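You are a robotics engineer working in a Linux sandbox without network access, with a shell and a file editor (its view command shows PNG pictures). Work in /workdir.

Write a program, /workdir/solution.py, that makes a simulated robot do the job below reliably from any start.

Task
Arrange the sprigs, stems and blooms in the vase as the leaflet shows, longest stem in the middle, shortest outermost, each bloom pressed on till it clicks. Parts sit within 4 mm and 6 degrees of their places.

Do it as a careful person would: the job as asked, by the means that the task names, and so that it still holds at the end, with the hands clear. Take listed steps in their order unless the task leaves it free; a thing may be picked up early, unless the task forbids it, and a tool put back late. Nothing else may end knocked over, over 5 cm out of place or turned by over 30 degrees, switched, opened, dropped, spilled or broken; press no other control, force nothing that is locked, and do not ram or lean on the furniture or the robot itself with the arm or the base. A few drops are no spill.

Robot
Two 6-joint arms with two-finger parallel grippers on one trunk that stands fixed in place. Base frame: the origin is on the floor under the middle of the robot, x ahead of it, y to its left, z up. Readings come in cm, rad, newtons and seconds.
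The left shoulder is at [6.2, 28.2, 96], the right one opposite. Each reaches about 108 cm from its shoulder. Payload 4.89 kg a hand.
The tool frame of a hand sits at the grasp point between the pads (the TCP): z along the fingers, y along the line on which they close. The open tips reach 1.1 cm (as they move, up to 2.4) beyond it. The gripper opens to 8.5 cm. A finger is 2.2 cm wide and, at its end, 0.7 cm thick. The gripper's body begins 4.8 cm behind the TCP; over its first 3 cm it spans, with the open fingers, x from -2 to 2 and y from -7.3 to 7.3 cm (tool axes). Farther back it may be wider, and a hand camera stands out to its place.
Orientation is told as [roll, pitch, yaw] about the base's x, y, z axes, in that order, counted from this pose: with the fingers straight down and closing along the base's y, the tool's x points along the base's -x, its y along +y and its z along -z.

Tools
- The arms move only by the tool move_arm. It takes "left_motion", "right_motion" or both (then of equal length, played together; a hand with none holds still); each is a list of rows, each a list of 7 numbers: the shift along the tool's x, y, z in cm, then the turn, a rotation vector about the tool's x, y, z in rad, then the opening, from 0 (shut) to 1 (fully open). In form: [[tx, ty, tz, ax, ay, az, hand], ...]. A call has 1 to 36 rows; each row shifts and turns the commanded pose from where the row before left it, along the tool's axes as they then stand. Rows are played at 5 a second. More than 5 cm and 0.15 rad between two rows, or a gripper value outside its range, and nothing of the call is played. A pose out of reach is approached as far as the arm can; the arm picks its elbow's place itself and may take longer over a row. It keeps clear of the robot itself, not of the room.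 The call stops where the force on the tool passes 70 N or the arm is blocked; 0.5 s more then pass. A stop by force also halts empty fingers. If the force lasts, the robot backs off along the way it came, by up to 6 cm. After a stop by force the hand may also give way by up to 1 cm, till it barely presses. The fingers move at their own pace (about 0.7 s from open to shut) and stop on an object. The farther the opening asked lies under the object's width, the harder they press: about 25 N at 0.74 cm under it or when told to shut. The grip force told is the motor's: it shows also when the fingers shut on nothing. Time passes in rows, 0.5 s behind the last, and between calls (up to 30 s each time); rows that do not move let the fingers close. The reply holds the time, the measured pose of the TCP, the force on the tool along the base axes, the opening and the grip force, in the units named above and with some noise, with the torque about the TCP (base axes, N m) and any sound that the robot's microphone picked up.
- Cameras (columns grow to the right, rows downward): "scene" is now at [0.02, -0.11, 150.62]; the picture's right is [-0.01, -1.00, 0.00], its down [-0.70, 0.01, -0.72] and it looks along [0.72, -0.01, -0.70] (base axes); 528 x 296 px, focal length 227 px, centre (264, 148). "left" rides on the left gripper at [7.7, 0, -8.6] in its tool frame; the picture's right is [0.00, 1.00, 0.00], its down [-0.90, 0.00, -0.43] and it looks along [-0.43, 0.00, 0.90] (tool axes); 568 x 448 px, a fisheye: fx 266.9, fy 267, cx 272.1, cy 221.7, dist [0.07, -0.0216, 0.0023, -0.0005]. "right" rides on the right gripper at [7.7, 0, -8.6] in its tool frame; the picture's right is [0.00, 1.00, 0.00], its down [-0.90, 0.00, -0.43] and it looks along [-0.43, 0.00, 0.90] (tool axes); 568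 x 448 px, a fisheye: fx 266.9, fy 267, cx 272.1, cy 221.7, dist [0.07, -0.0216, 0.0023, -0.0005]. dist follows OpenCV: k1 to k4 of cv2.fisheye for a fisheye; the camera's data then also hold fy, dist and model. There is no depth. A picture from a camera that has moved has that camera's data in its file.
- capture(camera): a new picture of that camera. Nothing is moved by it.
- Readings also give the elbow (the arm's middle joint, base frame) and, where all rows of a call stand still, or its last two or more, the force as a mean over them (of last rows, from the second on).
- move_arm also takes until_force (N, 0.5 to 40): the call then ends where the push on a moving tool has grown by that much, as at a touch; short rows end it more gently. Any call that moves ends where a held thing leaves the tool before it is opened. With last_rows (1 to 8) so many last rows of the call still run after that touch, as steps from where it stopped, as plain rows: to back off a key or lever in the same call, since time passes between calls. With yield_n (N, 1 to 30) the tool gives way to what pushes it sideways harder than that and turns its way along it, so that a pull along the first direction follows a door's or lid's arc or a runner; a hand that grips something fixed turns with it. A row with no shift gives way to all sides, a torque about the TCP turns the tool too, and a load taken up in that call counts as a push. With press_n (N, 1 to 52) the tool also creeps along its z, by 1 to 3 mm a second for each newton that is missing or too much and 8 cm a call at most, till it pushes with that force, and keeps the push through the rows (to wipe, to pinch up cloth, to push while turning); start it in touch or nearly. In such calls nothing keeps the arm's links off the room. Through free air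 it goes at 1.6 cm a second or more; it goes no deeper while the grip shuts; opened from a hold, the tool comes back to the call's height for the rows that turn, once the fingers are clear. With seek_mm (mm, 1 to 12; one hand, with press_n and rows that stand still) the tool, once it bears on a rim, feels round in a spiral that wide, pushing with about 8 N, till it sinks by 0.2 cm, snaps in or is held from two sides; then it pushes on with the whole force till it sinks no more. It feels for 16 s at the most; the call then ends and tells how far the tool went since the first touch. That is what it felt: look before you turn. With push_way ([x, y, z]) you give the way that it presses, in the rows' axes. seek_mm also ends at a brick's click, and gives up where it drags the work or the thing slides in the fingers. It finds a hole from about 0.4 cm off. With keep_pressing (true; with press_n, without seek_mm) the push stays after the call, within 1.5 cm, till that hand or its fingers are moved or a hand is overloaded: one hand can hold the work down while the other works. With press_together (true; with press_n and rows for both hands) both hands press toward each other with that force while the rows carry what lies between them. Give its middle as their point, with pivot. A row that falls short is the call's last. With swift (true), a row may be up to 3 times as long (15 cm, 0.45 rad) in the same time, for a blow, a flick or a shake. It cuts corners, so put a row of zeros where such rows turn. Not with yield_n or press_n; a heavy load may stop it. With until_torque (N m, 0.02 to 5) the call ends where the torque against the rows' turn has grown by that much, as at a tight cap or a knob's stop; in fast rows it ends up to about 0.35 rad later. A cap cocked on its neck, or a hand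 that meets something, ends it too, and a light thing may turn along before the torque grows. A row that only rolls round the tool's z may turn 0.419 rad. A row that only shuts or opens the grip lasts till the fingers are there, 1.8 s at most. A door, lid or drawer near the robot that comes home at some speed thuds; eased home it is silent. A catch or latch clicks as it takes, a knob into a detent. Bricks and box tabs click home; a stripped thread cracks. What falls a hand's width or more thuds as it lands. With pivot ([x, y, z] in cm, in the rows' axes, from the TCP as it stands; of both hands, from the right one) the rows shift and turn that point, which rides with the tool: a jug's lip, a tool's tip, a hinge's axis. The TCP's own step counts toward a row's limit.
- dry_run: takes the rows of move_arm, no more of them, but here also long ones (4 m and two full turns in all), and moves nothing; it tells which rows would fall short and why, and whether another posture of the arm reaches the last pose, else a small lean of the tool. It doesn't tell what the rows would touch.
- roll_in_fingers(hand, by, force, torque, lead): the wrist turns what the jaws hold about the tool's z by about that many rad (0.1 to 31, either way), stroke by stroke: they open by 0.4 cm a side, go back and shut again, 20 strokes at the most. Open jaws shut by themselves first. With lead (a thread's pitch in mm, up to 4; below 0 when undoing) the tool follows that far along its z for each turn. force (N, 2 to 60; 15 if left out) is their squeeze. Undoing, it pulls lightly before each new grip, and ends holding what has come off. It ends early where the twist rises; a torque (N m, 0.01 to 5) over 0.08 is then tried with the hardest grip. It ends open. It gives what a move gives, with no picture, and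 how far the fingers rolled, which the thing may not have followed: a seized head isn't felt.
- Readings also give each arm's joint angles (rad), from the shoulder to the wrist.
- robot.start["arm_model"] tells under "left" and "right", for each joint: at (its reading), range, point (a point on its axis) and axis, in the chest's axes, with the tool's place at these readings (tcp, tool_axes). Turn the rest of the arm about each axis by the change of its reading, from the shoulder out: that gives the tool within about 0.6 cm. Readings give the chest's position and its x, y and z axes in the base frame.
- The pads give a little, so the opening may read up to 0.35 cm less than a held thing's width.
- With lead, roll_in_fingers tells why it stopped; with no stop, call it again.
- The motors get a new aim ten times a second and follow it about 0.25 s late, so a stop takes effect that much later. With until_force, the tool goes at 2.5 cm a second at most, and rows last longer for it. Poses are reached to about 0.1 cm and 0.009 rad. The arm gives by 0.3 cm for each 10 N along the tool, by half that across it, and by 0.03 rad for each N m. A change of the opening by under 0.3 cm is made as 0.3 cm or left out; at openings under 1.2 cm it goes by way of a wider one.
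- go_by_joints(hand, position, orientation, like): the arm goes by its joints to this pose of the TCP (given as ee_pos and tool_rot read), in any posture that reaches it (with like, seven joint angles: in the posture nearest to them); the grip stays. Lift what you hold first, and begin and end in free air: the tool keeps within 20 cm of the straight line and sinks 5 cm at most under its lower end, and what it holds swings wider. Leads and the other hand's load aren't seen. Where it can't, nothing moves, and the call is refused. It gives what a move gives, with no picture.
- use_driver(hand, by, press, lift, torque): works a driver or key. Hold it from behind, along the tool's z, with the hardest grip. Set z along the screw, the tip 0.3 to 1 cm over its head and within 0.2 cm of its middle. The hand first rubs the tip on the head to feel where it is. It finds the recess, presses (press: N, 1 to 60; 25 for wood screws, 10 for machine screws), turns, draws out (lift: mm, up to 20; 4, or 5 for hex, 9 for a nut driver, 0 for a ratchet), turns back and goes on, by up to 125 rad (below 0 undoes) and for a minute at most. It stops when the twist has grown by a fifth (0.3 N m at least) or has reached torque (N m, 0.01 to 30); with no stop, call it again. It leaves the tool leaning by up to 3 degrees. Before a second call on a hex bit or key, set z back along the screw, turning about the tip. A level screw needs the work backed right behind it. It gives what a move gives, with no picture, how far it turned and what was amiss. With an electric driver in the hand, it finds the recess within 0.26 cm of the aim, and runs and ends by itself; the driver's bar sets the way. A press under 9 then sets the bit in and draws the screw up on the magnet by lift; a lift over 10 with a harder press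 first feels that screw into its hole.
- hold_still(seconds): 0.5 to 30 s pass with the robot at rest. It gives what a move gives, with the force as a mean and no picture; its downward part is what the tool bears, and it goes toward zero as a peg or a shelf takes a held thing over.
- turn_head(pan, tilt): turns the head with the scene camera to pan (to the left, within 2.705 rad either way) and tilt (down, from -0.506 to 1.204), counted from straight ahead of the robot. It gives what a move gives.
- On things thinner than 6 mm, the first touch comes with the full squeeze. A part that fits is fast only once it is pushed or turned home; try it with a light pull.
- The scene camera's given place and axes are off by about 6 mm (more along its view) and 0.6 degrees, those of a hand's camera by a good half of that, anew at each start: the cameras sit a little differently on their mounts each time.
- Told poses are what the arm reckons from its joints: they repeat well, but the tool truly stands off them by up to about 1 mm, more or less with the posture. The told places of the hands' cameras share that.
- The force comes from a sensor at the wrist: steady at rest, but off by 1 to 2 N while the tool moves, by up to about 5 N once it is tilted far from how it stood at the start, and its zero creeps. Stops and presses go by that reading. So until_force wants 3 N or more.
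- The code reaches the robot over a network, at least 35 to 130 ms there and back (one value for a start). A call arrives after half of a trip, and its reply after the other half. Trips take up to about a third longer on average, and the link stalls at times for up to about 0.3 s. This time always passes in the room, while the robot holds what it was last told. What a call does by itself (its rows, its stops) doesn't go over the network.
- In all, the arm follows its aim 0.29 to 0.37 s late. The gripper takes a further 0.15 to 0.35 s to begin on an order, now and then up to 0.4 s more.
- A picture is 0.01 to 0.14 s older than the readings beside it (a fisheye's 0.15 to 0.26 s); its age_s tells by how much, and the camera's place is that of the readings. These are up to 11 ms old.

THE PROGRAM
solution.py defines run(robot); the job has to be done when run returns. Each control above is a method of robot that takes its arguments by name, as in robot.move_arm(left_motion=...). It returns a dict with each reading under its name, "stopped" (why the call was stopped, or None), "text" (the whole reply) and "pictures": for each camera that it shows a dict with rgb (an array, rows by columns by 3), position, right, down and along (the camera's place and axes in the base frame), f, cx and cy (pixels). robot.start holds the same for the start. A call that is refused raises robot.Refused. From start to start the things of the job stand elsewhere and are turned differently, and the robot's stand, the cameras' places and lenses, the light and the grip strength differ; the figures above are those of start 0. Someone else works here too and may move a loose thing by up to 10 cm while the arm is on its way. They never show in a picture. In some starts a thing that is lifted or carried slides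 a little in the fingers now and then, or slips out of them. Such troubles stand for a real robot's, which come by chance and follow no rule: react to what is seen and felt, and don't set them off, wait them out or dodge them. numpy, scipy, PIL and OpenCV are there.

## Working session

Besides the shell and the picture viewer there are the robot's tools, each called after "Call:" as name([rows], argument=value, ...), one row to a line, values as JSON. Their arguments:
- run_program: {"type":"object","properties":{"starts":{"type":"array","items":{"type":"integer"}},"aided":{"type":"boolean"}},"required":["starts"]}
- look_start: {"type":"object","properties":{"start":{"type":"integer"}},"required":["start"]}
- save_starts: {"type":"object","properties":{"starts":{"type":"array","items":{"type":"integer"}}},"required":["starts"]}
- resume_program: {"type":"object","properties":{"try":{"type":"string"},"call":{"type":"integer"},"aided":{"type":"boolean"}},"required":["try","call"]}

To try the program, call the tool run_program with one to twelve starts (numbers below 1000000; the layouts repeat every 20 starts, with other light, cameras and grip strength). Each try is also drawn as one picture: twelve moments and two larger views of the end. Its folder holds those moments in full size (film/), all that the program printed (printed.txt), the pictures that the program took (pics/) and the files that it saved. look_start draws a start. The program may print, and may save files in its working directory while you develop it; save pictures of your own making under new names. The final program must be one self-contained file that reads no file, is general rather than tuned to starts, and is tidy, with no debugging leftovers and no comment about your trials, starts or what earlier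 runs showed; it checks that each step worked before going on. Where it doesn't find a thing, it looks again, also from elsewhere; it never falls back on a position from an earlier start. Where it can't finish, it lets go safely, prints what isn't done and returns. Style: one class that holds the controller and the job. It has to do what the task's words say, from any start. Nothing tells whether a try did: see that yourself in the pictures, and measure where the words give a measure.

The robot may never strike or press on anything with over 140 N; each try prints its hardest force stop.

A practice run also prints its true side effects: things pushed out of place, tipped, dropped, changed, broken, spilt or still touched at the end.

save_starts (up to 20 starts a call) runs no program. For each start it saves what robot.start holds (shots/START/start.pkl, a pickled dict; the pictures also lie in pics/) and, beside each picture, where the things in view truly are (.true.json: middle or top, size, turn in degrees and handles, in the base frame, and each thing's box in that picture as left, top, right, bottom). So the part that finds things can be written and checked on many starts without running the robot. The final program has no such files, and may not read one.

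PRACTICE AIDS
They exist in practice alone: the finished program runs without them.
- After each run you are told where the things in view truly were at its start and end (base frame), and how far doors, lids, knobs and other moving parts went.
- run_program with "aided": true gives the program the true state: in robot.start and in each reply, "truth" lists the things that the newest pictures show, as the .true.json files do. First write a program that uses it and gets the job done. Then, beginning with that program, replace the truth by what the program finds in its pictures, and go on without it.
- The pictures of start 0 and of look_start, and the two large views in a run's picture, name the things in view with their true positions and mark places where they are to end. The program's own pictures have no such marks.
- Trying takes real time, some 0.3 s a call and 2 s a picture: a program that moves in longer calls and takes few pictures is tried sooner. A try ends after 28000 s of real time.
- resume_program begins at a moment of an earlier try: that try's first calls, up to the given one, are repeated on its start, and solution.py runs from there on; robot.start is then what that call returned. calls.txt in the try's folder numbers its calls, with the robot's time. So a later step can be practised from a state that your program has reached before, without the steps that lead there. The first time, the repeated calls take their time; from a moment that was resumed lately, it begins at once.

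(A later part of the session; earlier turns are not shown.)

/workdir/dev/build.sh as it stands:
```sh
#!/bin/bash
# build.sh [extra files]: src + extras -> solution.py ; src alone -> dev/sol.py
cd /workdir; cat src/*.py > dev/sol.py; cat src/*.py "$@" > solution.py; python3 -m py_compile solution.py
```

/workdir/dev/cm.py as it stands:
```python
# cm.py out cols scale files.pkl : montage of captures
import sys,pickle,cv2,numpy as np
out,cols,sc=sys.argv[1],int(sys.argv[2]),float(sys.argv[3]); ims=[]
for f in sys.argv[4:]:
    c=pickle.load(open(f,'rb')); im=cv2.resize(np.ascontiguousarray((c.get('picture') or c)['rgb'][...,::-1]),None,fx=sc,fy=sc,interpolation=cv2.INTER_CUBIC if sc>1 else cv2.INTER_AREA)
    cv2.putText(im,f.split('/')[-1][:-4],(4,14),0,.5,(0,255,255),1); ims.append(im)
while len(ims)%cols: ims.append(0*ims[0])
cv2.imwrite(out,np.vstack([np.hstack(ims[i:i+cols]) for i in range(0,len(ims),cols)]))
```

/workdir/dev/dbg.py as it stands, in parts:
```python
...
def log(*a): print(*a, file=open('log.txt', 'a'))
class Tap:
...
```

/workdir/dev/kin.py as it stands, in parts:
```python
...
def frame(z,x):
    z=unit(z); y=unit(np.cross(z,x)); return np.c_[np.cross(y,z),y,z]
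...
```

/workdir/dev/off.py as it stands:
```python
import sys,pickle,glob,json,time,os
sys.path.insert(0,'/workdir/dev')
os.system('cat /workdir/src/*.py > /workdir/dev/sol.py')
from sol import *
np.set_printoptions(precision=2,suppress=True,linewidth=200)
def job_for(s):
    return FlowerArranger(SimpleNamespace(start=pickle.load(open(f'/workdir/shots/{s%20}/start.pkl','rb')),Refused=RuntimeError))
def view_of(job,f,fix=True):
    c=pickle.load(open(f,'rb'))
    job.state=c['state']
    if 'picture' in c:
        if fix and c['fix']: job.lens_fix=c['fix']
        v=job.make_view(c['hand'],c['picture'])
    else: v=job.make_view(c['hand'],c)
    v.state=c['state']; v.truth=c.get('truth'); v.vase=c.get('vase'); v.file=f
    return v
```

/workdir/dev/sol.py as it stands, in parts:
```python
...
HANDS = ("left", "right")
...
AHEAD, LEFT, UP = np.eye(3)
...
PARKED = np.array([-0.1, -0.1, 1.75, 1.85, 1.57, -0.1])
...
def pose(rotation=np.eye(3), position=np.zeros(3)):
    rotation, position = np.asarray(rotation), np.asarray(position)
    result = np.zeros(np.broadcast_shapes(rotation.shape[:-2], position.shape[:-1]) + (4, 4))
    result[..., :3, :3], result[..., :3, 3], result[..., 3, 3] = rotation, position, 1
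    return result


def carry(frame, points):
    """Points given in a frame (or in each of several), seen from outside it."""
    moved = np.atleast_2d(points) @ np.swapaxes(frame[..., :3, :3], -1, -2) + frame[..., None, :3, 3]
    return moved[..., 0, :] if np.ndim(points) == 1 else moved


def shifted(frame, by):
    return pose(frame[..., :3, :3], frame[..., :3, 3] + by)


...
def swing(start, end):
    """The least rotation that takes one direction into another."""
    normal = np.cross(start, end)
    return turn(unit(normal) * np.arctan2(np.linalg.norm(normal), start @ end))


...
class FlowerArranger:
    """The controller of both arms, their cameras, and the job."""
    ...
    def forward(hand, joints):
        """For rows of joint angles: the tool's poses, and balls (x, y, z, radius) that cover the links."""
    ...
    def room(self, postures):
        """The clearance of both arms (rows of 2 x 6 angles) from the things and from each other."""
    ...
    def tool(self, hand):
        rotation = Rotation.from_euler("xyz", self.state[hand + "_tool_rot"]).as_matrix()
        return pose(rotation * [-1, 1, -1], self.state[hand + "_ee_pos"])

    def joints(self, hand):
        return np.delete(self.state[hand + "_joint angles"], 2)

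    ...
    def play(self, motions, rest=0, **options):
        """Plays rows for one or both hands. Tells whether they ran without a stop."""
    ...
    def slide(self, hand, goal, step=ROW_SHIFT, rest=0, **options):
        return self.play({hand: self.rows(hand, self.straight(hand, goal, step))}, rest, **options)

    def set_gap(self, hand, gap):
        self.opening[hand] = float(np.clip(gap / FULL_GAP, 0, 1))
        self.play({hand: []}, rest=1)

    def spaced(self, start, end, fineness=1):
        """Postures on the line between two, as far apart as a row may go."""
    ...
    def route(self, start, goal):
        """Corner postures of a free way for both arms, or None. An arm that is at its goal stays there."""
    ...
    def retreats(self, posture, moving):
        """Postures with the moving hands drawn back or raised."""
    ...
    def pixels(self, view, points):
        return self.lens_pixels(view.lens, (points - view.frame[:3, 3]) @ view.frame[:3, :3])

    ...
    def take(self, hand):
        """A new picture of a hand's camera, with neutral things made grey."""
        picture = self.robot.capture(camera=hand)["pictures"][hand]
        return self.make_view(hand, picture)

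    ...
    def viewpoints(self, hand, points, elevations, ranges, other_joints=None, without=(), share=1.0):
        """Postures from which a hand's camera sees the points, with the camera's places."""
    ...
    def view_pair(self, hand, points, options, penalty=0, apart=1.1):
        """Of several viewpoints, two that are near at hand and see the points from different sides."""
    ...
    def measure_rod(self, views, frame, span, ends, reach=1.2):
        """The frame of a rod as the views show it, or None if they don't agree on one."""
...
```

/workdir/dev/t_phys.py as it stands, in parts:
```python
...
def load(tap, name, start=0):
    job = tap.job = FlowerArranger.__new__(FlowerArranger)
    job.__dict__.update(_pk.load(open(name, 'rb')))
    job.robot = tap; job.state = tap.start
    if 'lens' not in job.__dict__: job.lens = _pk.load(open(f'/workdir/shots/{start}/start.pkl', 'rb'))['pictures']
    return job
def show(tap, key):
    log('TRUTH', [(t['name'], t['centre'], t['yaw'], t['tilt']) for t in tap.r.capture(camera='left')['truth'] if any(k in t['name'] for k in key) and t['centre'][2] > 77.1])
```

View /tmp/a.png

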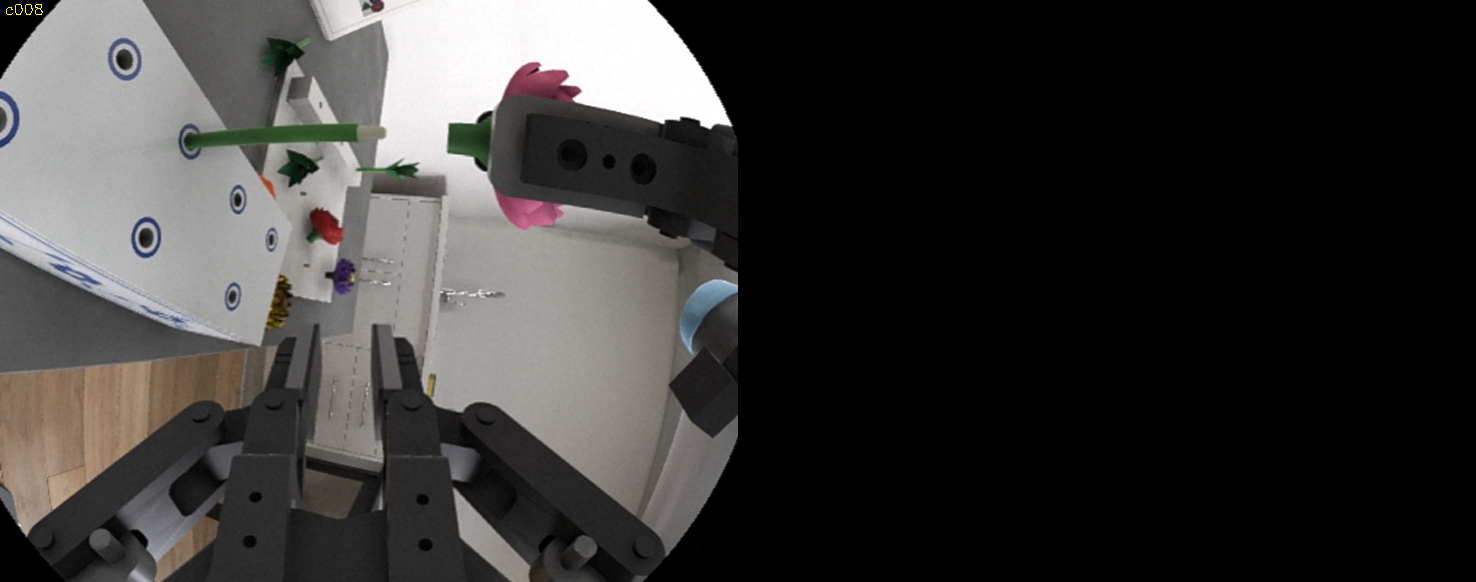

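```bash
cd /workdir; cat >> dev/off.py <<'EOF'
def loaded(jobfile, capfile=None, start=0):
    job=FlowerArranger.__new__(FlowerArranger); job.__dict__.update(pickle.load(open(jobfile,'rb')))
    if 'lens' not in job.__dict__: job.lens=pickle.load(open(f'/workdir/shots/{start}/start.pkl','rb'))['pictures']
    if capfile: job.state=pickle.load(open(capfile,'rb'))['state']
    return job
EOF
cat > /tmp/d.py <<'EOF'
import sys; sys.path.insert(0,'/workdir/dev')
from off import *
job=loaded('/workdir/runs/009_start0/job.pkl','/workdir/runs/009_start0/c008.pkl')
job.state['left_joint angles']=np.insert(PARKED,2,0)
stem = next(p for p in job.parts if p.name.startswith('short') and p.frame[2, 2] > .9)
pts = carry(stem.frame, np.outer(np.linspace(7, 13.5, 6), UP))
o=job.viewpoints('left', pts, (-5, 5, 15), (11, 15), without=[stem], share=0.8)
print(len(o[0]))
for j in job.view_pair('left', pts, o):
    s=np.array([PARKED,job.joints('right')]); g=np.array([j,job.joints('right')])
    t=time.time(); r=job.route(s,g); print(j,job.forward('left',j)[0][0],None if r is None else len(r),time.time()-t, job.room(np.array([s,g])))
    print(job.room(job.spaced(s,g,1)).T)
    print(job.room(np.array(job.retreats(g,np.array([True,False])))))
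EOF
python3 /tmp/d.py
```

```text
31
[ 0.72  1.15  1.19  3.21  2.73 -0.92] [[-0.5   0.23  0.83 72.64]
 [ 0.86  0.13  0.49 -4.74]
 [ 0.    0.97 -0.26 87.24]
 [ 0.   -0.    0.    1.  ]] 3 2.859006881713867 [[25.64  1.47 22.43]
 [ 2.44  1.47  3.23]]
[[29.   32.38 31.11 29.06 25.92 22.25 18.44 14.53 10.69  7.35  4.9   4.55  5.04  2.44]
 [ 1.47  1.47  1.47  1.47  1.47  1.47  1.47  1.47  1.47  1.47  1.47  1.47  1.47  1.47]
 [19.87 17.07 14.22 11.43  7.39  2.82 -1.52 -5.77 -9.43 -7.42 -3.78 -2.97 -0.51  3.23]]
[[7.7  1.47 0.15]]
[ 0.15  0.91  1.96  4.03  0.72 -1.89] [[ 0.86  0.13  0.49 63.27]
 [ 0.5  -0.23 -0.83  1.51]
 [ 0.    0.97 -0.26 87.24]
 [ 0.   -0.    0.    1.  ]] 2 0.10839390754699707 [[25.64  1.47 22.43]
 [ 2.34  1.47  4.11]]
[[28.45 31.14 28.72 26.32 24.15 22.16 20.13 17.84 15.59 13.38 11.16  8.94  6.72  4.51  2.48  1.11  1.62  3.52  2.34]
 [ 1.47  1.47  1.47  1.47  1.47  1.47  1.47  1.47  1.47  1.47  1.47  1.47  1.47  1.47  1.47  1.47  1.47  1.47  1.47]
 [20.16 18.06 16.27 14.81 12.83 10.81  8.93  7.01  5.33  4.02  2.85  2.01  1.24  0.25 -1.05 -1.97 -1.44  0.99  4.11]]
[[ 7.7   1.47  1.78]
 [ 4.22  1.47  5.68]
 [11.4   1.47  2.76]
 [ 9.41  1.47  7.43]
 [20.18  1.47  6.  ]]
```

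```bash
cd /workdir; cat > /tmp/d.py <<'EOF'
import sys; sys.path.insert(0,'/workdir/dev')
from off import *
job=loaded('/workdir/runs/009_start0/job.pkl')
held=job.held; job.held=dict.fromkeys(HANDS)
vs=[view_of(job,f) for f in ['runs/008_start0/c044.pkl','runs/008_start0/c046.pkl','runs/009_start0/c008.pkl']]
stem = next(p for p in job.parts if p.name.startswith('short') and p.frame[2, 2] > .9)
M = job.measure_rod(vs, stem.frame, (4.5, 10.4), [(10.6, -1)])
print(stem.frame[:3,3],M[:3,3],M[:3,2]*57.3,carry(M,11.3*UP))
b=held['right']; job.state=vs[2].state; F=job.tool('right')@b.in_hand; print(F[:3,3])
print(job.pixels(vs[2],carry(F,np.outer([0,1.2],UP)))*1.3, job.pixels(vs[2],carry(M,np.outer([10.6,11.3],UP)))*1.3)
EOF
python3 /tmp/d.py;  python3 dev/cm.py /tmp/a.png 2 1.3 runs/008_start0/c04[46].pkl
```

```text
[71.08  3.07 76.51] [71.16  2.89 76.32] [-1.33  3.23 57.19] [70.89  3.52 87.6 ]
[71.07  3.02 89.5 ]
[[446.21 138.12]
 [487.61 141.88]] [[354.62 131.62]
 [378.18 131.76]]
```

View /tmp/a.png

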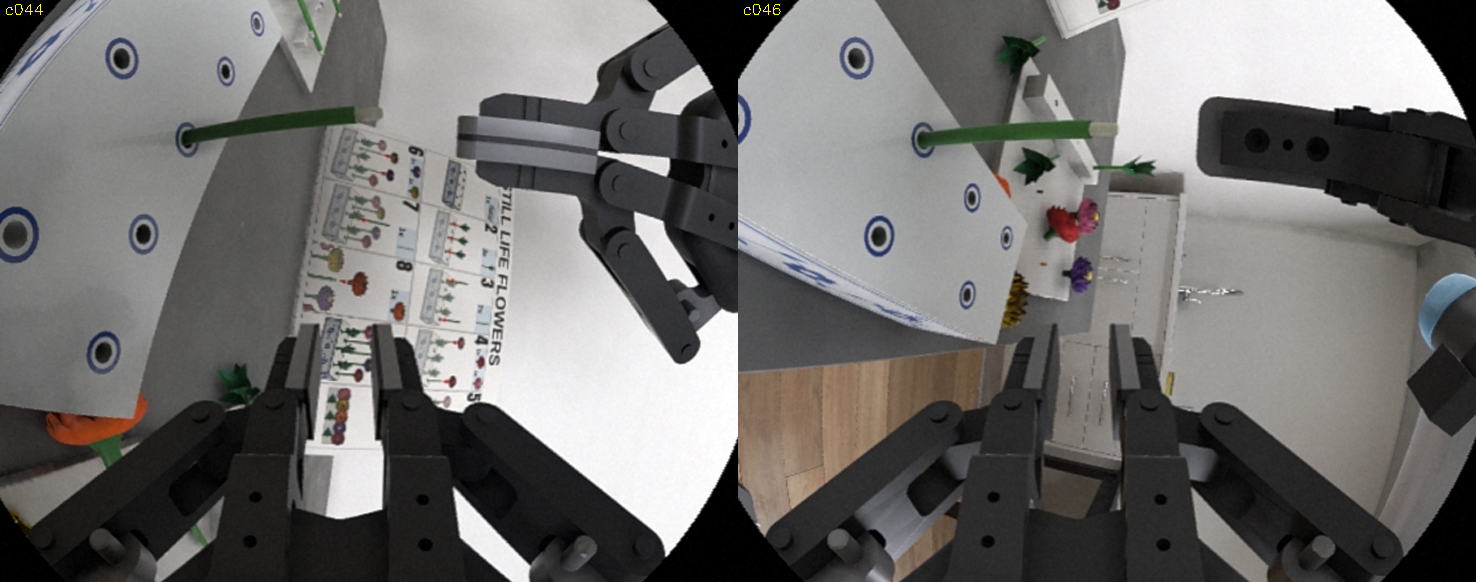

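```bash
cd /workdir; tail -2 runs/009_start0/calls.txt; cat > dev/t1.py <<'EOF'

def run(robot):
    tap = Tap(robot); job = load(tap, '/workdir/runs/009_start0/job.pkl')
    bloom = job.held['right']
    F = job.tool('right') @ bloom.in_hand
    G = pose(swing(F[:3, 2], UP) @ F[:3, :3], [70.89, 3.52, 88.2])
    T = G @ np.linalg.inv(bloom.in_hand)
    job.slide('right', T, 0.5, rest=2)
    for k in range(14):
        ok = job.play({'right': [[0, 0, .1, 0, 0, 0, 0]] * 2}, rest=2)
        log('   foot', (job.tool('right') @ bloom.in_hand)[:3, 3])
        if k in (3, 13): job.take('left')
    show(tap, ['stem', 'bloom'])
    for k in range(8):
        ok = job.play({'right': [[0, 0, -.2, 0, 0, 0, 0]] * 2}, rest=2)
    show(tap, ['stem', 'bloom'])
    job.take('left')
EOF
dev/build.sh dev/dbg.py dev/t_phys.py dev/t1.py
```

```text
98 209.1 s move_arm
99 209.2 s capture
```

Call:
resume_program(try="009_start0", call=98, aided=true)

```text
start 0: the program ran to its end; ended at 245 s after 28 calls; force stops 0; side effects: sl bloom0 is still touched; picture: runs/010_start0/film.png
truly, at the start (base frame, cm): blue and white vase middle [69.3, 3.6, 77.2], turned -105.0 degrees; short flower stem middle [83.2, 29.0, 76.4], turned -97.0 degrees; medium flower stem middle [84.8, 42.4, 76.4], turned -97.0 degrees; long flower stem middle [83.7, 33.5, 76.4], turned -97.0 degrees; medium flower stem middle [82.7, 24.5, 76.4], turned -97.0 degrees; short flower stem middle [84.3, 37.9, 76.4], turned -97.0 degrees; leaf sprig middle [89.3, -11.7, 75.2], turned 142.0 degrees; leaf sprig middle [80.1, -18.2, 75.6], turned -145.0 degrees; leaf sprig middle [85.5, -31.4, 80.3], turned -130.0 degrees; pink bloom middle [77.8, -30.8, 76.8], turned 124.0 degrees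; yellow bloom middle [65.7, -13.7, 75.9], turned -6.0 degrees; orange bloom middle [72.0, -9.0, 76.6], turned 27.0 degrees; purple bloom middle [70.0, -31.5, 76.8], turned -180.0 degrees; red bloom middle [68.7, -22.6, 76.8], turned 4.0 degrees; stem board middle [83.7, 33.5, 75.2], turned -97.0 degrees; bloom board middle [77.5, -23.5, 75.5], turned -90.0 degrees
truly, at the end (base frame, cm): blue and white vase middle [69.2, 3.7, 77.2], turned -104.0 degrees; short flower stem middle [70.8, 3.4, 82.2], turned -140.0 degrees; medium flower stem middle [84.8, 42.4, 76.4], turned -97.0 degrees; long flower stem middle [83.7, 33.5, 76.4], turned -97.0 degrees; medium flower stem middle [82.7, 24.5, 76.4], turned -97.0 degrees; leaf sprig middle [89.3, -11.7, 75.2], turned 142.0 degrees; leaf sprig middle [80.1, -18.2, 75.6], turned -145.0 degrees; leaf sprig middle [85.5, -31.4, 80.3], turned -130.0 degrees; pink bloom middle [70.7, 3.8, 91.3], turned 159.0 degrees; yellow bloom middle [65.7, -13.7, 75.9], turned -6.0 degrees; orange bloom middle [72.3, -8.4, 75.9], turned 105.0 degrees; purple bloom middle [70.0, -31.5, 76.8], turned 180.0 degrees; red bloom middle [74.1, -23.2, 76.5], turned 18.0 degrees; bloom board middle [77.5, -23.5, 75.5], turned -90.0 degrees; stem board middle [83.7, 33.5, 75.2], turned -97.0 degrees; flower leaflet middle [108.3, 0.8, 87.3], turned -92.0 degrees
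```

```bash
cd /workdir/runs/010_start0; sed 's/_motion//' log.txt | cut -c1-330;  python3 /workdir/dev/cm.py /tmp/a.png 3 1 c*.pkl
```

```text
1 move t 210.9 {'right': 5} | r [70.89, 3.5, 91.26] [-0.007, -0.002, 0.526] F[-0.2, 0.2, -0.2] gap 4.8 25.1  
2 move t 212.4 {'right': 4} | r [70.89, 3.49, 91.07] [-0.007, -0.002, 0.526] F[-0.1, 0.5, 0.0] gap 4.8 24.8  
   foot [70.92  3.5  87.95]
3 move t 213.9 {'right': 4} | r [70.88, 3.49, 90.9] [-0.007, -0.002, 0.526] F[-0.6, 0.4, 0.6] gap 4.8 24.8  
   foot [70.91  3.5  87.78]
4 move t 215.4 {'right': 4} | r [70.88, 3.52, 90.87] [-0.007, -0.002, 0.526] F[-0.7, 0.6, 3.9] gap 4.8 24.8  
   foot [70.91  3.53 87.75]
5 move t 217.0 {'right': 4} | r [70.95, 3.59, 90.86] [-0.002, 0.002, 0.526] F[-0.9, 0.7, 6.8] gap 4.8 25.2  
   foot [70.96  3.61 87.74]
6 capture left
7 move t 218.7 {'right': 4} | r [70.88, 3.54, 90.85] [-0.002, 0.0, 0.526] F[-0.9, 0.6, 10.7] gap 4.8 24.7  
   foot [70.9   3.56 87.73]
8 move t 220.2 {'right': 4} | r [70.95, 3.62, 90.86] [-0.002, -0.002, 0.526] F[-1.0, 0.4, 14.2] gap 4.8 24.5  
   foot [70.97  3.65 87.74]
9 move t 221.7 {'right': 4} | r [70.92, 3.61, 90.86] [-0.002, -0.002, 0.526] F[-0.8, 0.7, 16.3] gap 4.8 24.7  
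   foot [70.94  3.64 87.74]
10 move t 223.3 {'right': 4} | r [70.9, 3.63, 90.85] [-0.002, -0.004, 0.526] F[-1.3, 1.1, 19.9] gap 4.8 25.3  
   foot [70.93  3.66 87.73]
11 move t 224.8 {'right': 4} | r [70.98, 3.61, 90.61] [0.0, -0.004, 0.526] F[-0.7, 0.8, 19.9] gap 4.8 25.2  
   foot [71.    3.65 87.49]
12 move t 226.3 {'right': 4} | r [70.98, 3.6, 90.4] [0.0, -0.004, 0.526] F[-0.1, 0.0, 19.5] gap 4.8 24.1  
   foot [71.    3.64 87.28]
13 move t 227.8 {'right': 4} | r [71.16, 3.39, 89.8] [-0.003, -0.002, 0.524] F[3.9, -3.1, 12.9] gap 4.72 23.4  
   foot [71.18  3.42 86.68]
14 move t 229.4 {'right': 4} | r [71.2, 3.23, 89.52] [-0.013, -0.003, 0.524] F[5.4, -6.2, 10.0] gap 4.72 21.8  
   foot [71.24  3.23 86.4 ]
15 move t 230.9 {'right': 4} | r [71.21, 3.27, 89.52] [-0.011, -0.002, 0.524] F[3.4, -7.2, 14.6] gap 4.72 22.4  
   foot [71.25  3.27 86.4 ]
16 move t 232.4 {'right': 4} | r [71.27, 3.17, 89.38] [-0.014, -0.004, 0.524] F[6.0, -7.7, 16.0] gap 4.84 22.8  
   foot [71.32  3.17 86.26]
17 capture left
TRUTH [('short flower stem', [70.9, 3.5, 82.1], -141.0, 5), ('pink bloom', [71.1, 3.4, 89.1], 159.0, 21)]
18 move t 234.2 {'right': 4} | r [71.2, 3.22, 89.44] [-0.012, -0.002, 0.524] F[5.9, -6.3, 10.4] gap 4.76 22.4  
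19 move t 235.8 {'right': 4} | r [71.17, 3.26, 89.5] [-0.01, 0.001, 0.524] F[4.3, -6.1, 5.2] gap 4.68 21.4  
20 move t 237.3 {'right': 4} | r [71.02, 3.27, 89.6] [-0.009, 0.005, 0.525] F[2.4, -4.2, -0.5] gap 4.68 22.1  
21 move t 238.8 {'right': 4} | r [70.95, 3.3, 89.97] [-0.007, 0.005, 0.525] F[1.9, -3.1, -1.8] gap 4.68 21.4  
22 move t 240.3 {'right': 4} | r [70.83, 3.55, 90.45] [-0.002, 0.005, 0.526] F[-0.2, 0.1, -1.0] gap 4.68 21.8  
23 move t 241.9 {'right': 4} | r [70.85, 3.56, 90.91] [-0.003, 0.005, 0.526] F[-0.4, 0.0, -0.9] gap 4.68 21.7  
24 move t 243.4 {'right': 4} | r [70.83, 3.55, 91.29] [-0.002, 0.005, 0.526] F[-0.6, 0.4, -0.9] gap 4.68 21.8  
25 move t 244.9 {'right': 4} | r [70.85, 3.57, 91.62] [-0.002, 0.005, 0.526] F[-0.4, -0.3, -1.1] gap 4.68 21.7  
TRUTH [('short flower stem', [70.8, 3.4, 82.2], -140.0, 3), ('pink bloom', [70.7, 3.8, 91.3], 159.0, 20)]
26 capture left
```

View /tmp/a.png

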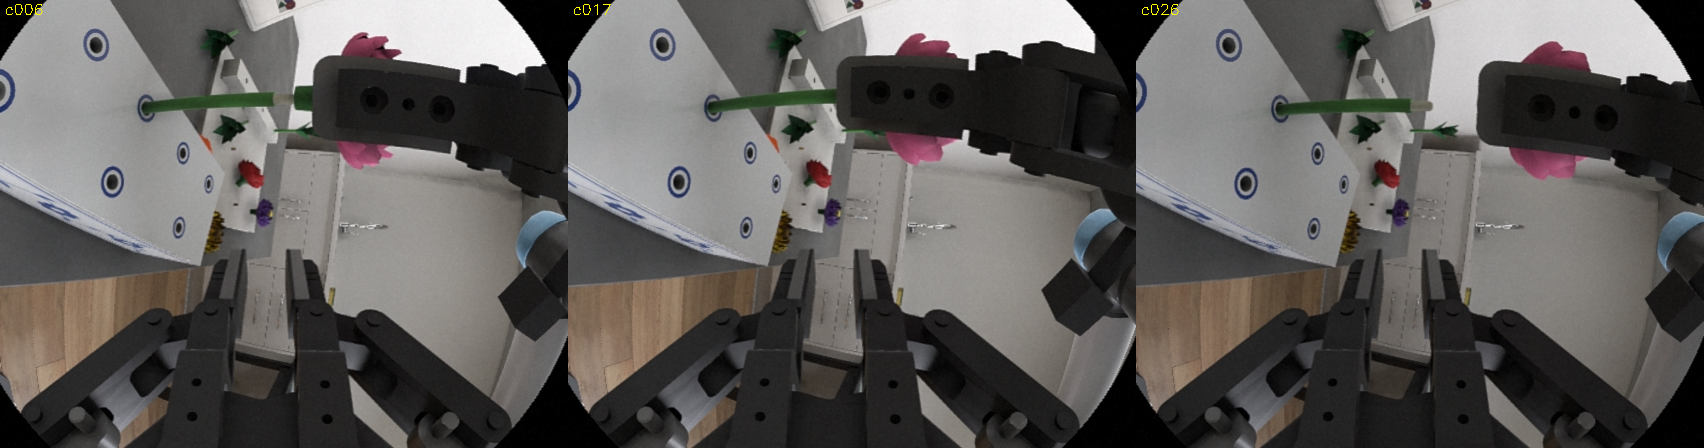

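```bash
cd /workdir; cat > /tmp/d.py <<'EOF'
import pickle,cv2,numpy as np
c=pickle.load(open('runs/010_start0/c006.pkl','rb'))['picture']['rgb'][...,::-1]
a=cv2.resize(c[70:130,250:340],None,fx=8,fy=8,interpolation=cv2.INTER_CUBIC)
c=pickle.load(open('runs/009_start0/c008.pkl','rb'))['picture']['rgb'][...,::-1]
b=cv2.resize(c[75:135,270:380],None,fx=8,fy=8,interpolation=cv2.INTER_CUBIC)
cv2.imwrite('/tmp/a.png',np.hstack([a,b]))
EOF
python3 /tmp/d.py; python3 dev/cm.py /tmp/b.png 2 1.2 runs/005_start6/blL[0-3].pkl
```

```text
(no output)
```

View /tmp/a.png

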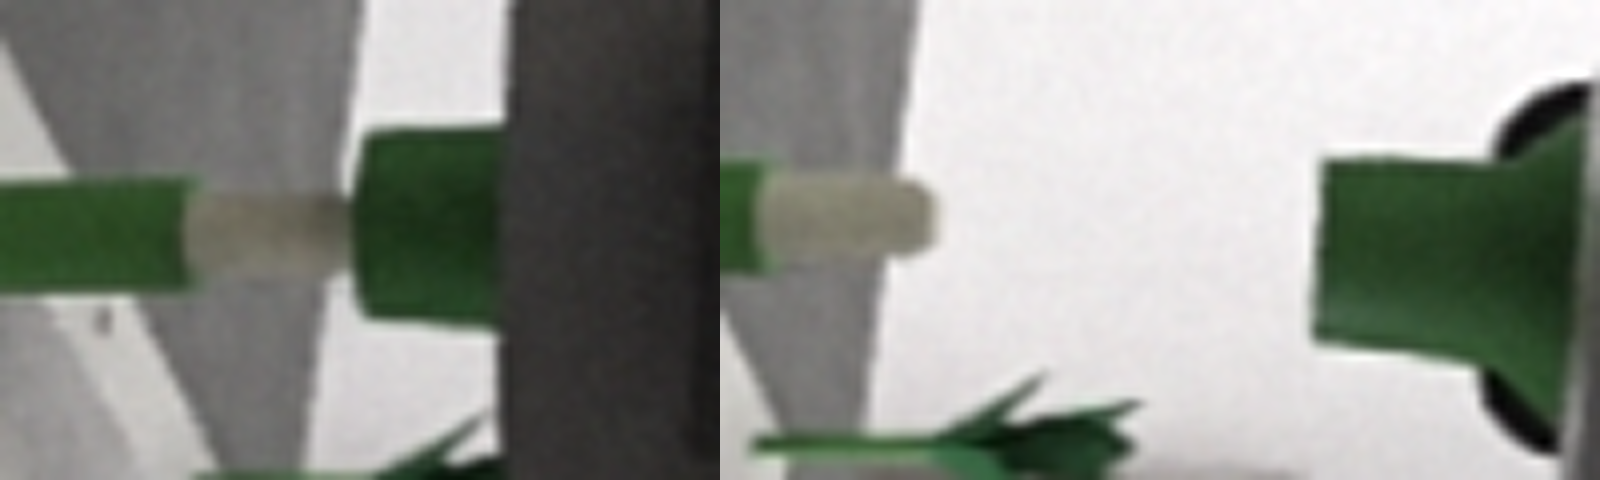

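View /tmp/b.png

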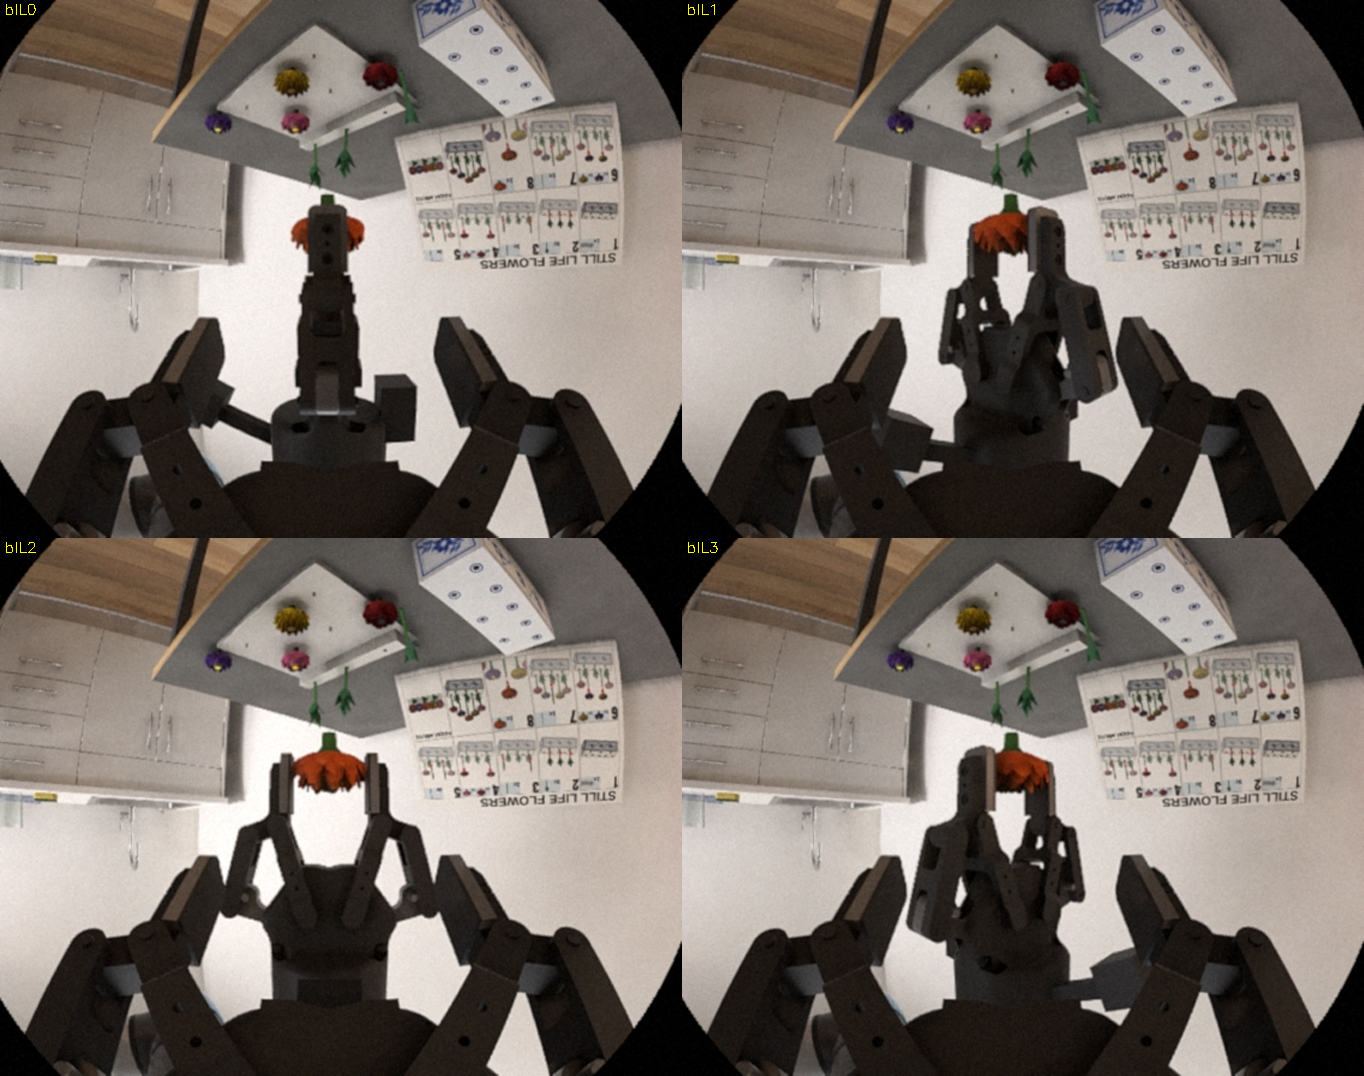

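```bash
cd /workdir; cat > dev/t1.py <<'EOF'

def run(robot):
    tap = Tap(robot); job = load(tap, '/workdir/runs/009_start0/job.pkl')
    bloom = job.held['right']
    F = job.tool('right') @ bloom.in_hand
    G = pose(swing(F[:3, 2], UP) @ F[:3, :3], [70.89, 3.52, 88.2])
    T = G @ np.linalg.inv(bloom.in_hand)
    for d in (-.1, -.2, -.3, .1, .2):
        S = shifted(T, d * np.array([-.5, .866, 0]))
        job.slide('right', S, 0.5, rest=2)
        a = (job.tool('right') @ bloom.in_hand)[:3, 3]
        job.slide('right', shifted(S, -.75 * UP), 0.15, rest=3)
        log(d, '   foot', a, (job.tool('right') @ bloom.in_hand)[:3, 3])
        job.take('left')
        job.play({'right': [[0, 0, -.4, 0, 0, 0, 0]] * 2}, rest=2)
        show(tap, ['stem', 'bloom'])
EOF
dev/build.sh dev/dbg.py dev/t_phys.py dev/t1.py
```

```text
(no output)
```

Call:
resume_program(try="009_start0", call=98, aided=true)

```text
start 0: the program ran to its end; ended at 237 s after 25 calls; force stops 0; side effects: sl bloom0 is still touched; picture: runs/011_start0/film.png
truly, at the start (base frame, cm): blue and white vase middle [69.3, 3.6, 77.2], turned -105.0 degrees; short flower stem middle [83.2, 29.0, 76.4], turned -97.0 degrees; medium flower stem middle [84.8, 42.4, 76.4], turned -97.0 degrees; long flower stem middle [83.7, 33.5, 76.4], turned -97.0 degrees; medium flower stem middle [82.7, 24.5, 76.4], turned -97.0 degrees; short flower stem middle [84.3, 37.9, 76.4], turned -97.0 degrees; leaf sprig middle [89.3, -11.7, 75.2], turned 142.0 degrees; leaf sprig middle [80.1, -18.2, 75.6], turned -145.0 degrees; leaf sprig middle [85.5, -31.4, 80.3], turned -130.0 degrees; pink bloom middle [77.8, -30.8, 76.8], turned 124.0 degrees; yellow bloom middle [65.7, -13.7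, 75.9], turned -6.0 degrees; orange bloom middle [72.0, -9.0, 76.6], turned 27.0 degrees; purple bloom middle [70.0, -31.5, 76.8], turned -180.0 degrees; red bloom middle [68.7, -22.6, 76.8], turned 4.0 degrees; stem board middle [83.7, 33.5, 75.2], turned -97.0 degrees; bloom board middle [77.5, -23.5, 75.5], turned -90.0 degrees
truly, at the end (base frame, cm): blue and white vase middle [69.3, 3.6, 77.2], turned -105.0 degrees; short flower stem middle [71.0, 3.3, 82.1], turned -158.0 degrees; long flower stem middle [83.7, 33.5, 76.4], turned -97.0 degrees; medium flower stem middle [82.7, 24.5, 76.4], turned -97.0 degrees; leaf sprig middle [89.3, -11.7, 75.2], turned 142.0 degrees; leaf sprig middle [80.1, -18.2, 75.6], turned -145.0 degrees; leaf sprig middle [85.5, -31.4, 80.3], turned -130.0 degrees; pink bloom middle [70.7, 3.7, 90.1], turned 154.0 degrees; yellow bloom middle [65.7, -13.7, 75.9], turned -6.0 degrees; orange bloom middle [72.0, -9.0, 76.6], turned 28.0 degrees; purple bloom middle [70.0, -31.5, 76.8], turned 180.0 degrees; red bloom middle [74.1, -23.2, 76.5], turned 18.0 degrees; bloom board middle [77.5, -23.5, 75.5], turned -90.0 degrees; stem board middle [83.7, 33.5, 75.2], turned -97.0 degrees; flower leaflet middle [108.3, 0.8, 87.3], turned -92.0 degrees
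```

```bash
cd /workdir/runs/011_start0; sed 's/_motion//' log.txt | cut -c1-330
```

```text
1 move t 210.8 {'right': 5} | r [70.94, 3.42, 91.32] [-0.007, -0.002, 0.526] F[-0.3, 0.1, -0.3] gap 4.8 25.1  
2 move t 213.4 {'right': 9} | r [70.98, 3.45, 90.87] [0.005, 0.0, 0.525] F[-0.7, 0.4, 5.4] gap 4.8 24.8  
-0.1    foot [70.97  3.43 88.2 ] [70.99  3.49 87.75]
3 capture left
4 move t 215.1 {'right': 4} | r [70.98, 3.36, 91.39] [0.005, 0.002, 0.525] F[-0.4, -0.2, -0.5] gap 4.8 24.4  
TRUTH [('short flower stem', [71.0, 3.3, 82.2], -152.0, 3), ('pink bloom', [71.0, 3.3, 90.2], 154.0, 1)]
5 move t 216.5 {'right': 3} | r [70.96, 3.39, 91.26] [-0.007, -0.002, 0.525] F[-0.1, 0.5, -0.6] gap 4.8 24.8  
6 move t 218.9 {'right': 8} | r [70.91, 3.31, 90.88] [-0.002, 0.0, 0.525] F[-0.3, 0.7, 5.6] gap 4.8 25.3  
-0.2    foot [70.99  3.4  88.14] [70.93  3.33 87.76]
7 capture left
8 move t 220.6 {'right': 4} | r [70.91, 3.34, 91.41] [-0.003, 0.0, 0.525] F[-0.4, 0.6, -0.4] gap 4.8 24.7  
TRUTH [('short flower stem', [70.9, 3.3, 82.2], -152.0, 3), ('pink bloom', [70.9, 3.3, 90.2], 154.0, 1)]
9 move t 222.0 {'right': 3} | r [71.01, 3.23, 91.32] [-0.003, 0.0, 0.525] F[-0.6, 0.3, -0.4] gap 4.8 25.0  
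10 move t 224.5 {'right': 9} | r [71.01, 3.26, 90.89] [-0.002, -0.002, 0.525] F[-0.7, 0.1, 5.4] gap 4.8 25.3  
-0.3    foot [71.03  3.25 88.2 ] [71.03  3.29 87.77]
11 capture left
12 move t 226.2 {'right': 4} | r [71.02, 3.19, 91.37] [-0.003, 0.0, 0.525] F[-0.3, 0.0, -0.9] gap 4.8 24.7  
TRUTH [('short flower stem', [71.0, 3.3, 82.2], -152.0, 3), ('pink bloom', [71.1, 3.2, 90.1], 154.0, 1)]
13 move t 227.6 {'right': 3} | r [70.8, 3.6, 91.34] [-0.002, 0.0, 0.525] F[-0.5, -0.1, -0.7] gap 4.8 24.6  
14 move t 230.1 {'right': 9} | r [70.79, 3.61, 90.52] [-0.003, 0.0, 0.525] F[-0.4, 0.3, -0.3] gap 4.8 24.6  
0.1    foot [70.82  3.62 88.22] [70.81  3.63 87.4 ]
15 capture left
16 move t 231.8 {'right': 4} | r [70.8, 3.6, 91.3] [-0.003, 0.0, 0.525] F[-0.7, 0.4, -0.7] gap 4.8 25.2  
TRUTH [('short flower stem', [71.0, 3.3, 82.2], -152.0, 3), ('pink bloom', [70.8, 3.6, 90.1], 154.0, 1)]
17 move t 233.2 {'right': 3} | r [70.8, 3.6, 91.3] [-0.003, 0.0, 0.525] F[-0.7, 0.4, -0.6] gap 4.8 24.2  
18 move t 235.5 {'right': 8} | r [70.77, 3.7, 90.62] [-0.003, 0.002, 0.525] F[-0.5, -0.6, -0.2] gap 4.8 24.8  
0.2    foot [70.82  3.62 88.18] [70.78  3.72 87.5 ]
19 capture left
20 move t 237.2 {'right': 4} | r [70.71, 3.73, 91.37] [-0.003, 0.0, 0.525] F[-0.1, 0.0, -0.9] gap 4.8 24.3  
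TRUTH [('short flower stem', [71.0, 3.3, 82.1], -158.0, 3), ('pink bloom', [70.7, 3.7, 90.1], 154.0, 1)]
```

```bash
cd /workdir; grep -n . runs/011_start0/calls.txt | sed -n 110,118p; cat > dev/t1.py <<'EOF'

def run(robot):
    tap = Tap(robot); job = load(tap, '/workdir/runs/009_start0/job.pkl')
    bloom = job.held['right']
    for k in range(8):
        ok = job.play({'right': [[0, 0, .15, 0, 0, 0, 0]]}, rest=2)
        log('   foot', (job.tool('right') @ bloom.in_hand)[:3, 3])
    log(job.state.keys())
    job.take('left')
    show(tap, ['stem', 'bloom'])
    for k in range(5):
        ok = job.play({'right': [[0, 0, -.3, 0, 0, 0, 0]]}, rest=2)
    show(tap, ['stem', 'bloom'])
    job.take('left')
    job.slide('right', shifted(job.tool('right'), np.array([.26, -.55, 0])), .1, rest=2)
    job.slide('right', shifted(job.tool('right'), -1.2 * UP), .15, rest=2, until_force=3)
    show(tap, ['stem', 'bloom'])
    job.set_gap('right', 6)
    job.slide('right', shifted(job.tool('right'), 4 * UP), 1, rest=4)
    show(tap, ['stem', 'bloom'])
    job.take('left')
EOF
dev/build.sh dev/dbg.py dev/t_phys.py dev/t1.py
```

```text
110:110 224.5 s move_arm
111:111 224.6 s capture
112:112 226.2 s move_arm
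113:113 226.2 s capture
114:114 227.6 s move_arm
115:115 230.1 s move_arm
116:116 230.2 s capture
117:117 231.8 s move_arm
118:118 231.8 s capture
```

Call:
resume_program(try="011_start0", call=115, aided=true)

```text
start 0: the program ran to its end; ended at 256 s after 24 calls; force stops 0; side effects: none; picture: runs/012_start0/film.png
truly, at the start (base frame, cm): blue and white vase middle [69.3, 3.6, 77.2], turned -105.0 degrees; short flower stem middle [83.2, 29.0, 76.4], turned -97.0 degrees; medium flower stem middle [84.8, 42.4, 76.4], turned -97.0 degrees; long flower stem middle [83.7, 33.5, 76.4], turned -97.0 degrees; medium flower stem middle [82.7, 24.5, 76.4], turned -97.0 degrees; short flower stem middle [84.3, 37.9, 76.4], turned -97.0 degrees; leaf sprig middle [89.3, -11.7, 75.2], turned 142.0 degrees; leaf sprig middle [80.1, -18.2, 75.6], turned -145.0 degrees; leaf sprig middle [85.5, -31.4, 80.3], turned -130.0 degrees; pink bloom middle [77.8, -30.8, 76.8], turned 124.0 degrees; yellow bloom middle [65.7, -13.7, 75.9], turned -6.0 degrees; orange bloom middle [72.0, -9.0, 76.6], turned 27.0 degrees; purple bloom middle [70.0, -31.5, 76.8], turned -180.0 degrees; red bloom middle [68.7, -22.6, 76.8], turned 4.0 degrees; stem board middle [83.7, 33.5, 75.2], turned -97.0 degrees; bloom board middle [77.5, -23.5, 75.5], turned -90.0 degrees
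truly, at the end (base frame, cm): blue and white vase middle [69.3, 3.6, 77.2], turned -105.0 degrees; short flower stem middle [71.0, 3.3, 82.1], turned -152.0 degrees; long flower stem middle [83.7, 33.5, 76.4], turned -97.0 degrees; medium flower stem middle [82.7, 24.5, 76.4], turned -97.0 degrees; leaf sprig middle [89.3, -11.7, 75.2], turned 142.0 degrees; leaf sprig middle [80.1, -18.2, 75.6], turned -145.0 degrees; leaf sprig middle [85.5, -31.4, 80.3], turned -130.0 degrees; pink bloom middle [70.9, 3.5, 89.0], turned 154.0 degrees; yellow bloom middle [65.7, -13.7, 75.9], turned -6.0 degrees; orange bloom middle [72.0, -9.0, 76.6], turned 28.0 degrees; purple bloom middle [70.0, -31.5, 76.8], turned 180.0 degrees; red bloom middle [74.1, -23.2, 76.5], turned 18.0 degrees; bloom board middle [77.5, -23.5, 75.5], turned -90.0 degrees; flower leaflet middle [108.3, 0.8, 87.3], turned -92.0 degrees; stem board middle [83.7, 33.5, 75.2], turned -97.0 degrees
```

```bash
cd /workdir/runs/012_start0; sed 's/_motion//' log.txt | cut -c1-430;  python3 /workdir/dev/cm.py /tmp/a.png 3 1 c*.pkl
```

```text
1 move t 231.4 {'right': 3} | r [70.79, 3.59, 90.38] [-0.004, 0.0, 0.525] F[-0.5, 0.2, -0.1] gap 4.8 24.8  
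   foot [70.81  3.61 87.26]
2 move t 232.8 {'right': 3} | r [70.79, 3.59, 90.28] [-0.004, 0.0, 0.525] F[-0.6, 0.5, -0.1] gap 4.8 24.9  
   foot [70.81  3.61 87.16]
3 move t 234.1 {'right': 3} | r [70.81, 3.59, 90.24] [-0.005, 0.0, 0.525] F[-0.5, -0.1, 2.9] gap 4.8 24.9  
   foot [70.83  3.61 87.12]
4 move t 235.4 {'right': 3} | r [70.83, 3.56, 90.22] [-0.007, 0.0, 0.525] F[-0.4, -0.3, 5.3] gap 4.8 24.7  
   foot [70.85  3.57 87.1 ]
5 move t 236.8 {'right': 3} | r [70.88, 3.54, 90.2] [-0.007, -0.002, 0.525] F[-0.6, -0.4, 7.0] gap 4.8 24.9  
   foot [70.91  3.55 87.08]
6 move t 238.1 {'right': 3} | r [70.86, 3.54, 90.18] [-0.007, -0.003, 0.525] F[-0.7, -0.4, 10.6] gap 4.8 25.1  
   foot [70.89  3.56 87.06]
7 move t 239.4 {'right': 3} | r [70.84, 3.58, 90.16] [-0.005, -0.005, 0.525] F[-0.6, -0.2, 12.5] gap 4.8 24.6  
   foot [70.87  3.6  87.04]
8 move t 240.7 {'right': 3} | r [70.95, 3.63, 90.13] [-0.005, -0.005, 0.525] F[-1.2, 0.0, 14.0] gap 4.8 24.8  
   foot [70.98  3.65 87.01]
dict_keys(['stopped', 'text', 'time', 'left_ee_pos', 'left_tool_rot', 'left_wrist_force', 'left_mean force', 'left_moment', 'left_finger_gap', 'left_grip_force', 'left_joint angles', 'left_elbow', 'right_ee_pos', 'right_tool_rot', 'right_wrist_force', 'right_mean force', 'right_moment', 'right_finger_gap', 'right_grip_force', 'right_joint angles', 'right_elbow', "right joints allow a turn about the tool's z of", 'chest positio
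9 capture left
TRUTH [('short flower stem', [71.0, 3.3, 82.1], -152.0, 2), ('pink bloom', [71.0, 3.6, 88.9], 154.0, 1)]
10 move t 242.3 {'right': 3} | r [70.92, 3.55, 90.17] [-0.007, -0.003, 0.525] F[-0.4, -0.1, 9.5] gap 4.8 24.8  
11 move t 243.6 {'right': 3} | r [70.89, 3.56, 90.19] [-0.005, -0.003, 0.525] F[0.1, -0.2, 5.6] gap 4.8 24.7  
12 move t 244.9 {'right': 3} | r [70.83, 3.56, 90.26] [-0.004, 0.0, 0.525] F[0.1, -0.1, 1.5] gap 4.8 24.8  
13 move t 246.2 {'right': 3} | r [70.79, 3.56, 90.52] [-0.002, 0.0, 0.525] F[-0.4, 0.2, -0.7] gap 4.8 24.3  
14 move t 247.6 {'right': 3} | r [70.79, 3.58, 90.82] [-0.004, 0.0, 0.525] F[-0.5, 0.5, -0.9] gap 4.8 24.0  
TRUTH [('short flower stem', [71.0, 3.3, 82.2], -153.0, 2), ('pink bloom', [70.8, 3.5, 89.6], 154.0, 1)]
15 capture left
16 move t 250.3 {'right': 9} | r [71.08, 3.03, 90.78] [-0.004, 0.0, 0.525] F[-0.6, 0.3, -0.4] gap 4.8 25.2  
17 move t 252.3 {'right': 11, 'until_force': 3} | r [71.1, 3.09, 90.29] [-0.002, 0.0, 0.525] F[0.0, 0.6, 0.9] gap 4.8 24.6 stopped in row 7 (right hand): the force on the tool changed by as much as was asked; the commanded pose now lies on the row's line, as far along as the tool got 
TRUTH [('short flower stem', [71.1, 3.1, 82.1], -153.0, 0), ('pink bloom', [71.1, 3.1, 89.1], 154.0, 1)]
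18 move t 253.8 {'right': 1} | r [71.1, 2.98, 90.28] [-0.002, 0.0, 0.525] F[-0.3, 0.4, -0.2] gap 6.04 0.2  
19 move t 256.3 {'right': 9} | r [71.08, 2.98, 94.23] [-0.002, 0.0, 0.525] F[-0.2, -0.1, -0.5] gap 6.04 0.1  
TRUTH [('short flower stem', [71.0, 3.3, 82.1], -152.0, 2), ('pink bloom', [70.9, 3.5, 89.0], 154.0, 2)]
20 capture left
```

View /tmp/a.png

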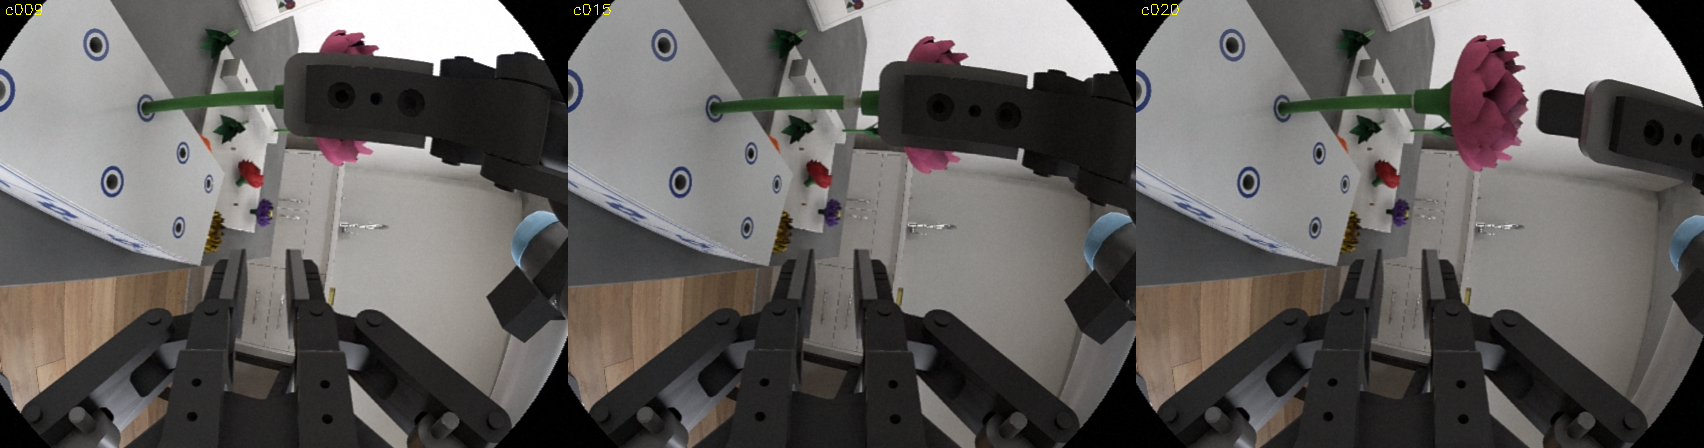

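```bash
cd /workdir; cat > dev/t1.py <<'EOF'

def run(robot):
    tap = Tap(robot); job = load(tap, '/workdir/runs/009_start0/job.pkl')
    bloom = job.held['right']
    job.slide('right', shifted(job.tool('right'), np.array([.26, -.5, 0])), .1, rest=2)
    job.play({'right': [[0, 0, .15, 0, 0, 0, 0]] * 6}, rest=2)
    for k in range(9):
        ok = job.play({'right': [[0, 0, .15, 0, 0, 0, 0]]}, rest=2)
        log('   foot', (job.tool('right') @ bloom.in_hand)[:3, 3])
        if 'click' in job.state['text']: log(job.state['text'], list(job.state.keys())); break
    job.take('left')
    show(tap, ['stem', 'bloom'])
    for k in range(6):
        ok = job.play({'right': [[0, 0, -.3, 0, 0, 0, 0]]}, rest=2)
    show(tap, ['stem', 'bloom'])
    job.take('left')
    job.slide('right', shifted(job.tool('right'), -1.2 * UP), .15, rest=2, until_force=3)
    show(tap, ['stem', 'bloom'])
    job.set_gap('right', 6)
    job.slide('right', shifted(job.tool('right'), 4 * UP), 1, rest=4)
    show(tap, ['stem', 'bloom'])
    job.take('left')
EOF
dev/build.sh dev/dbg.py dev/t_phys.py dev/t1.py
```

```text
(no output)
```

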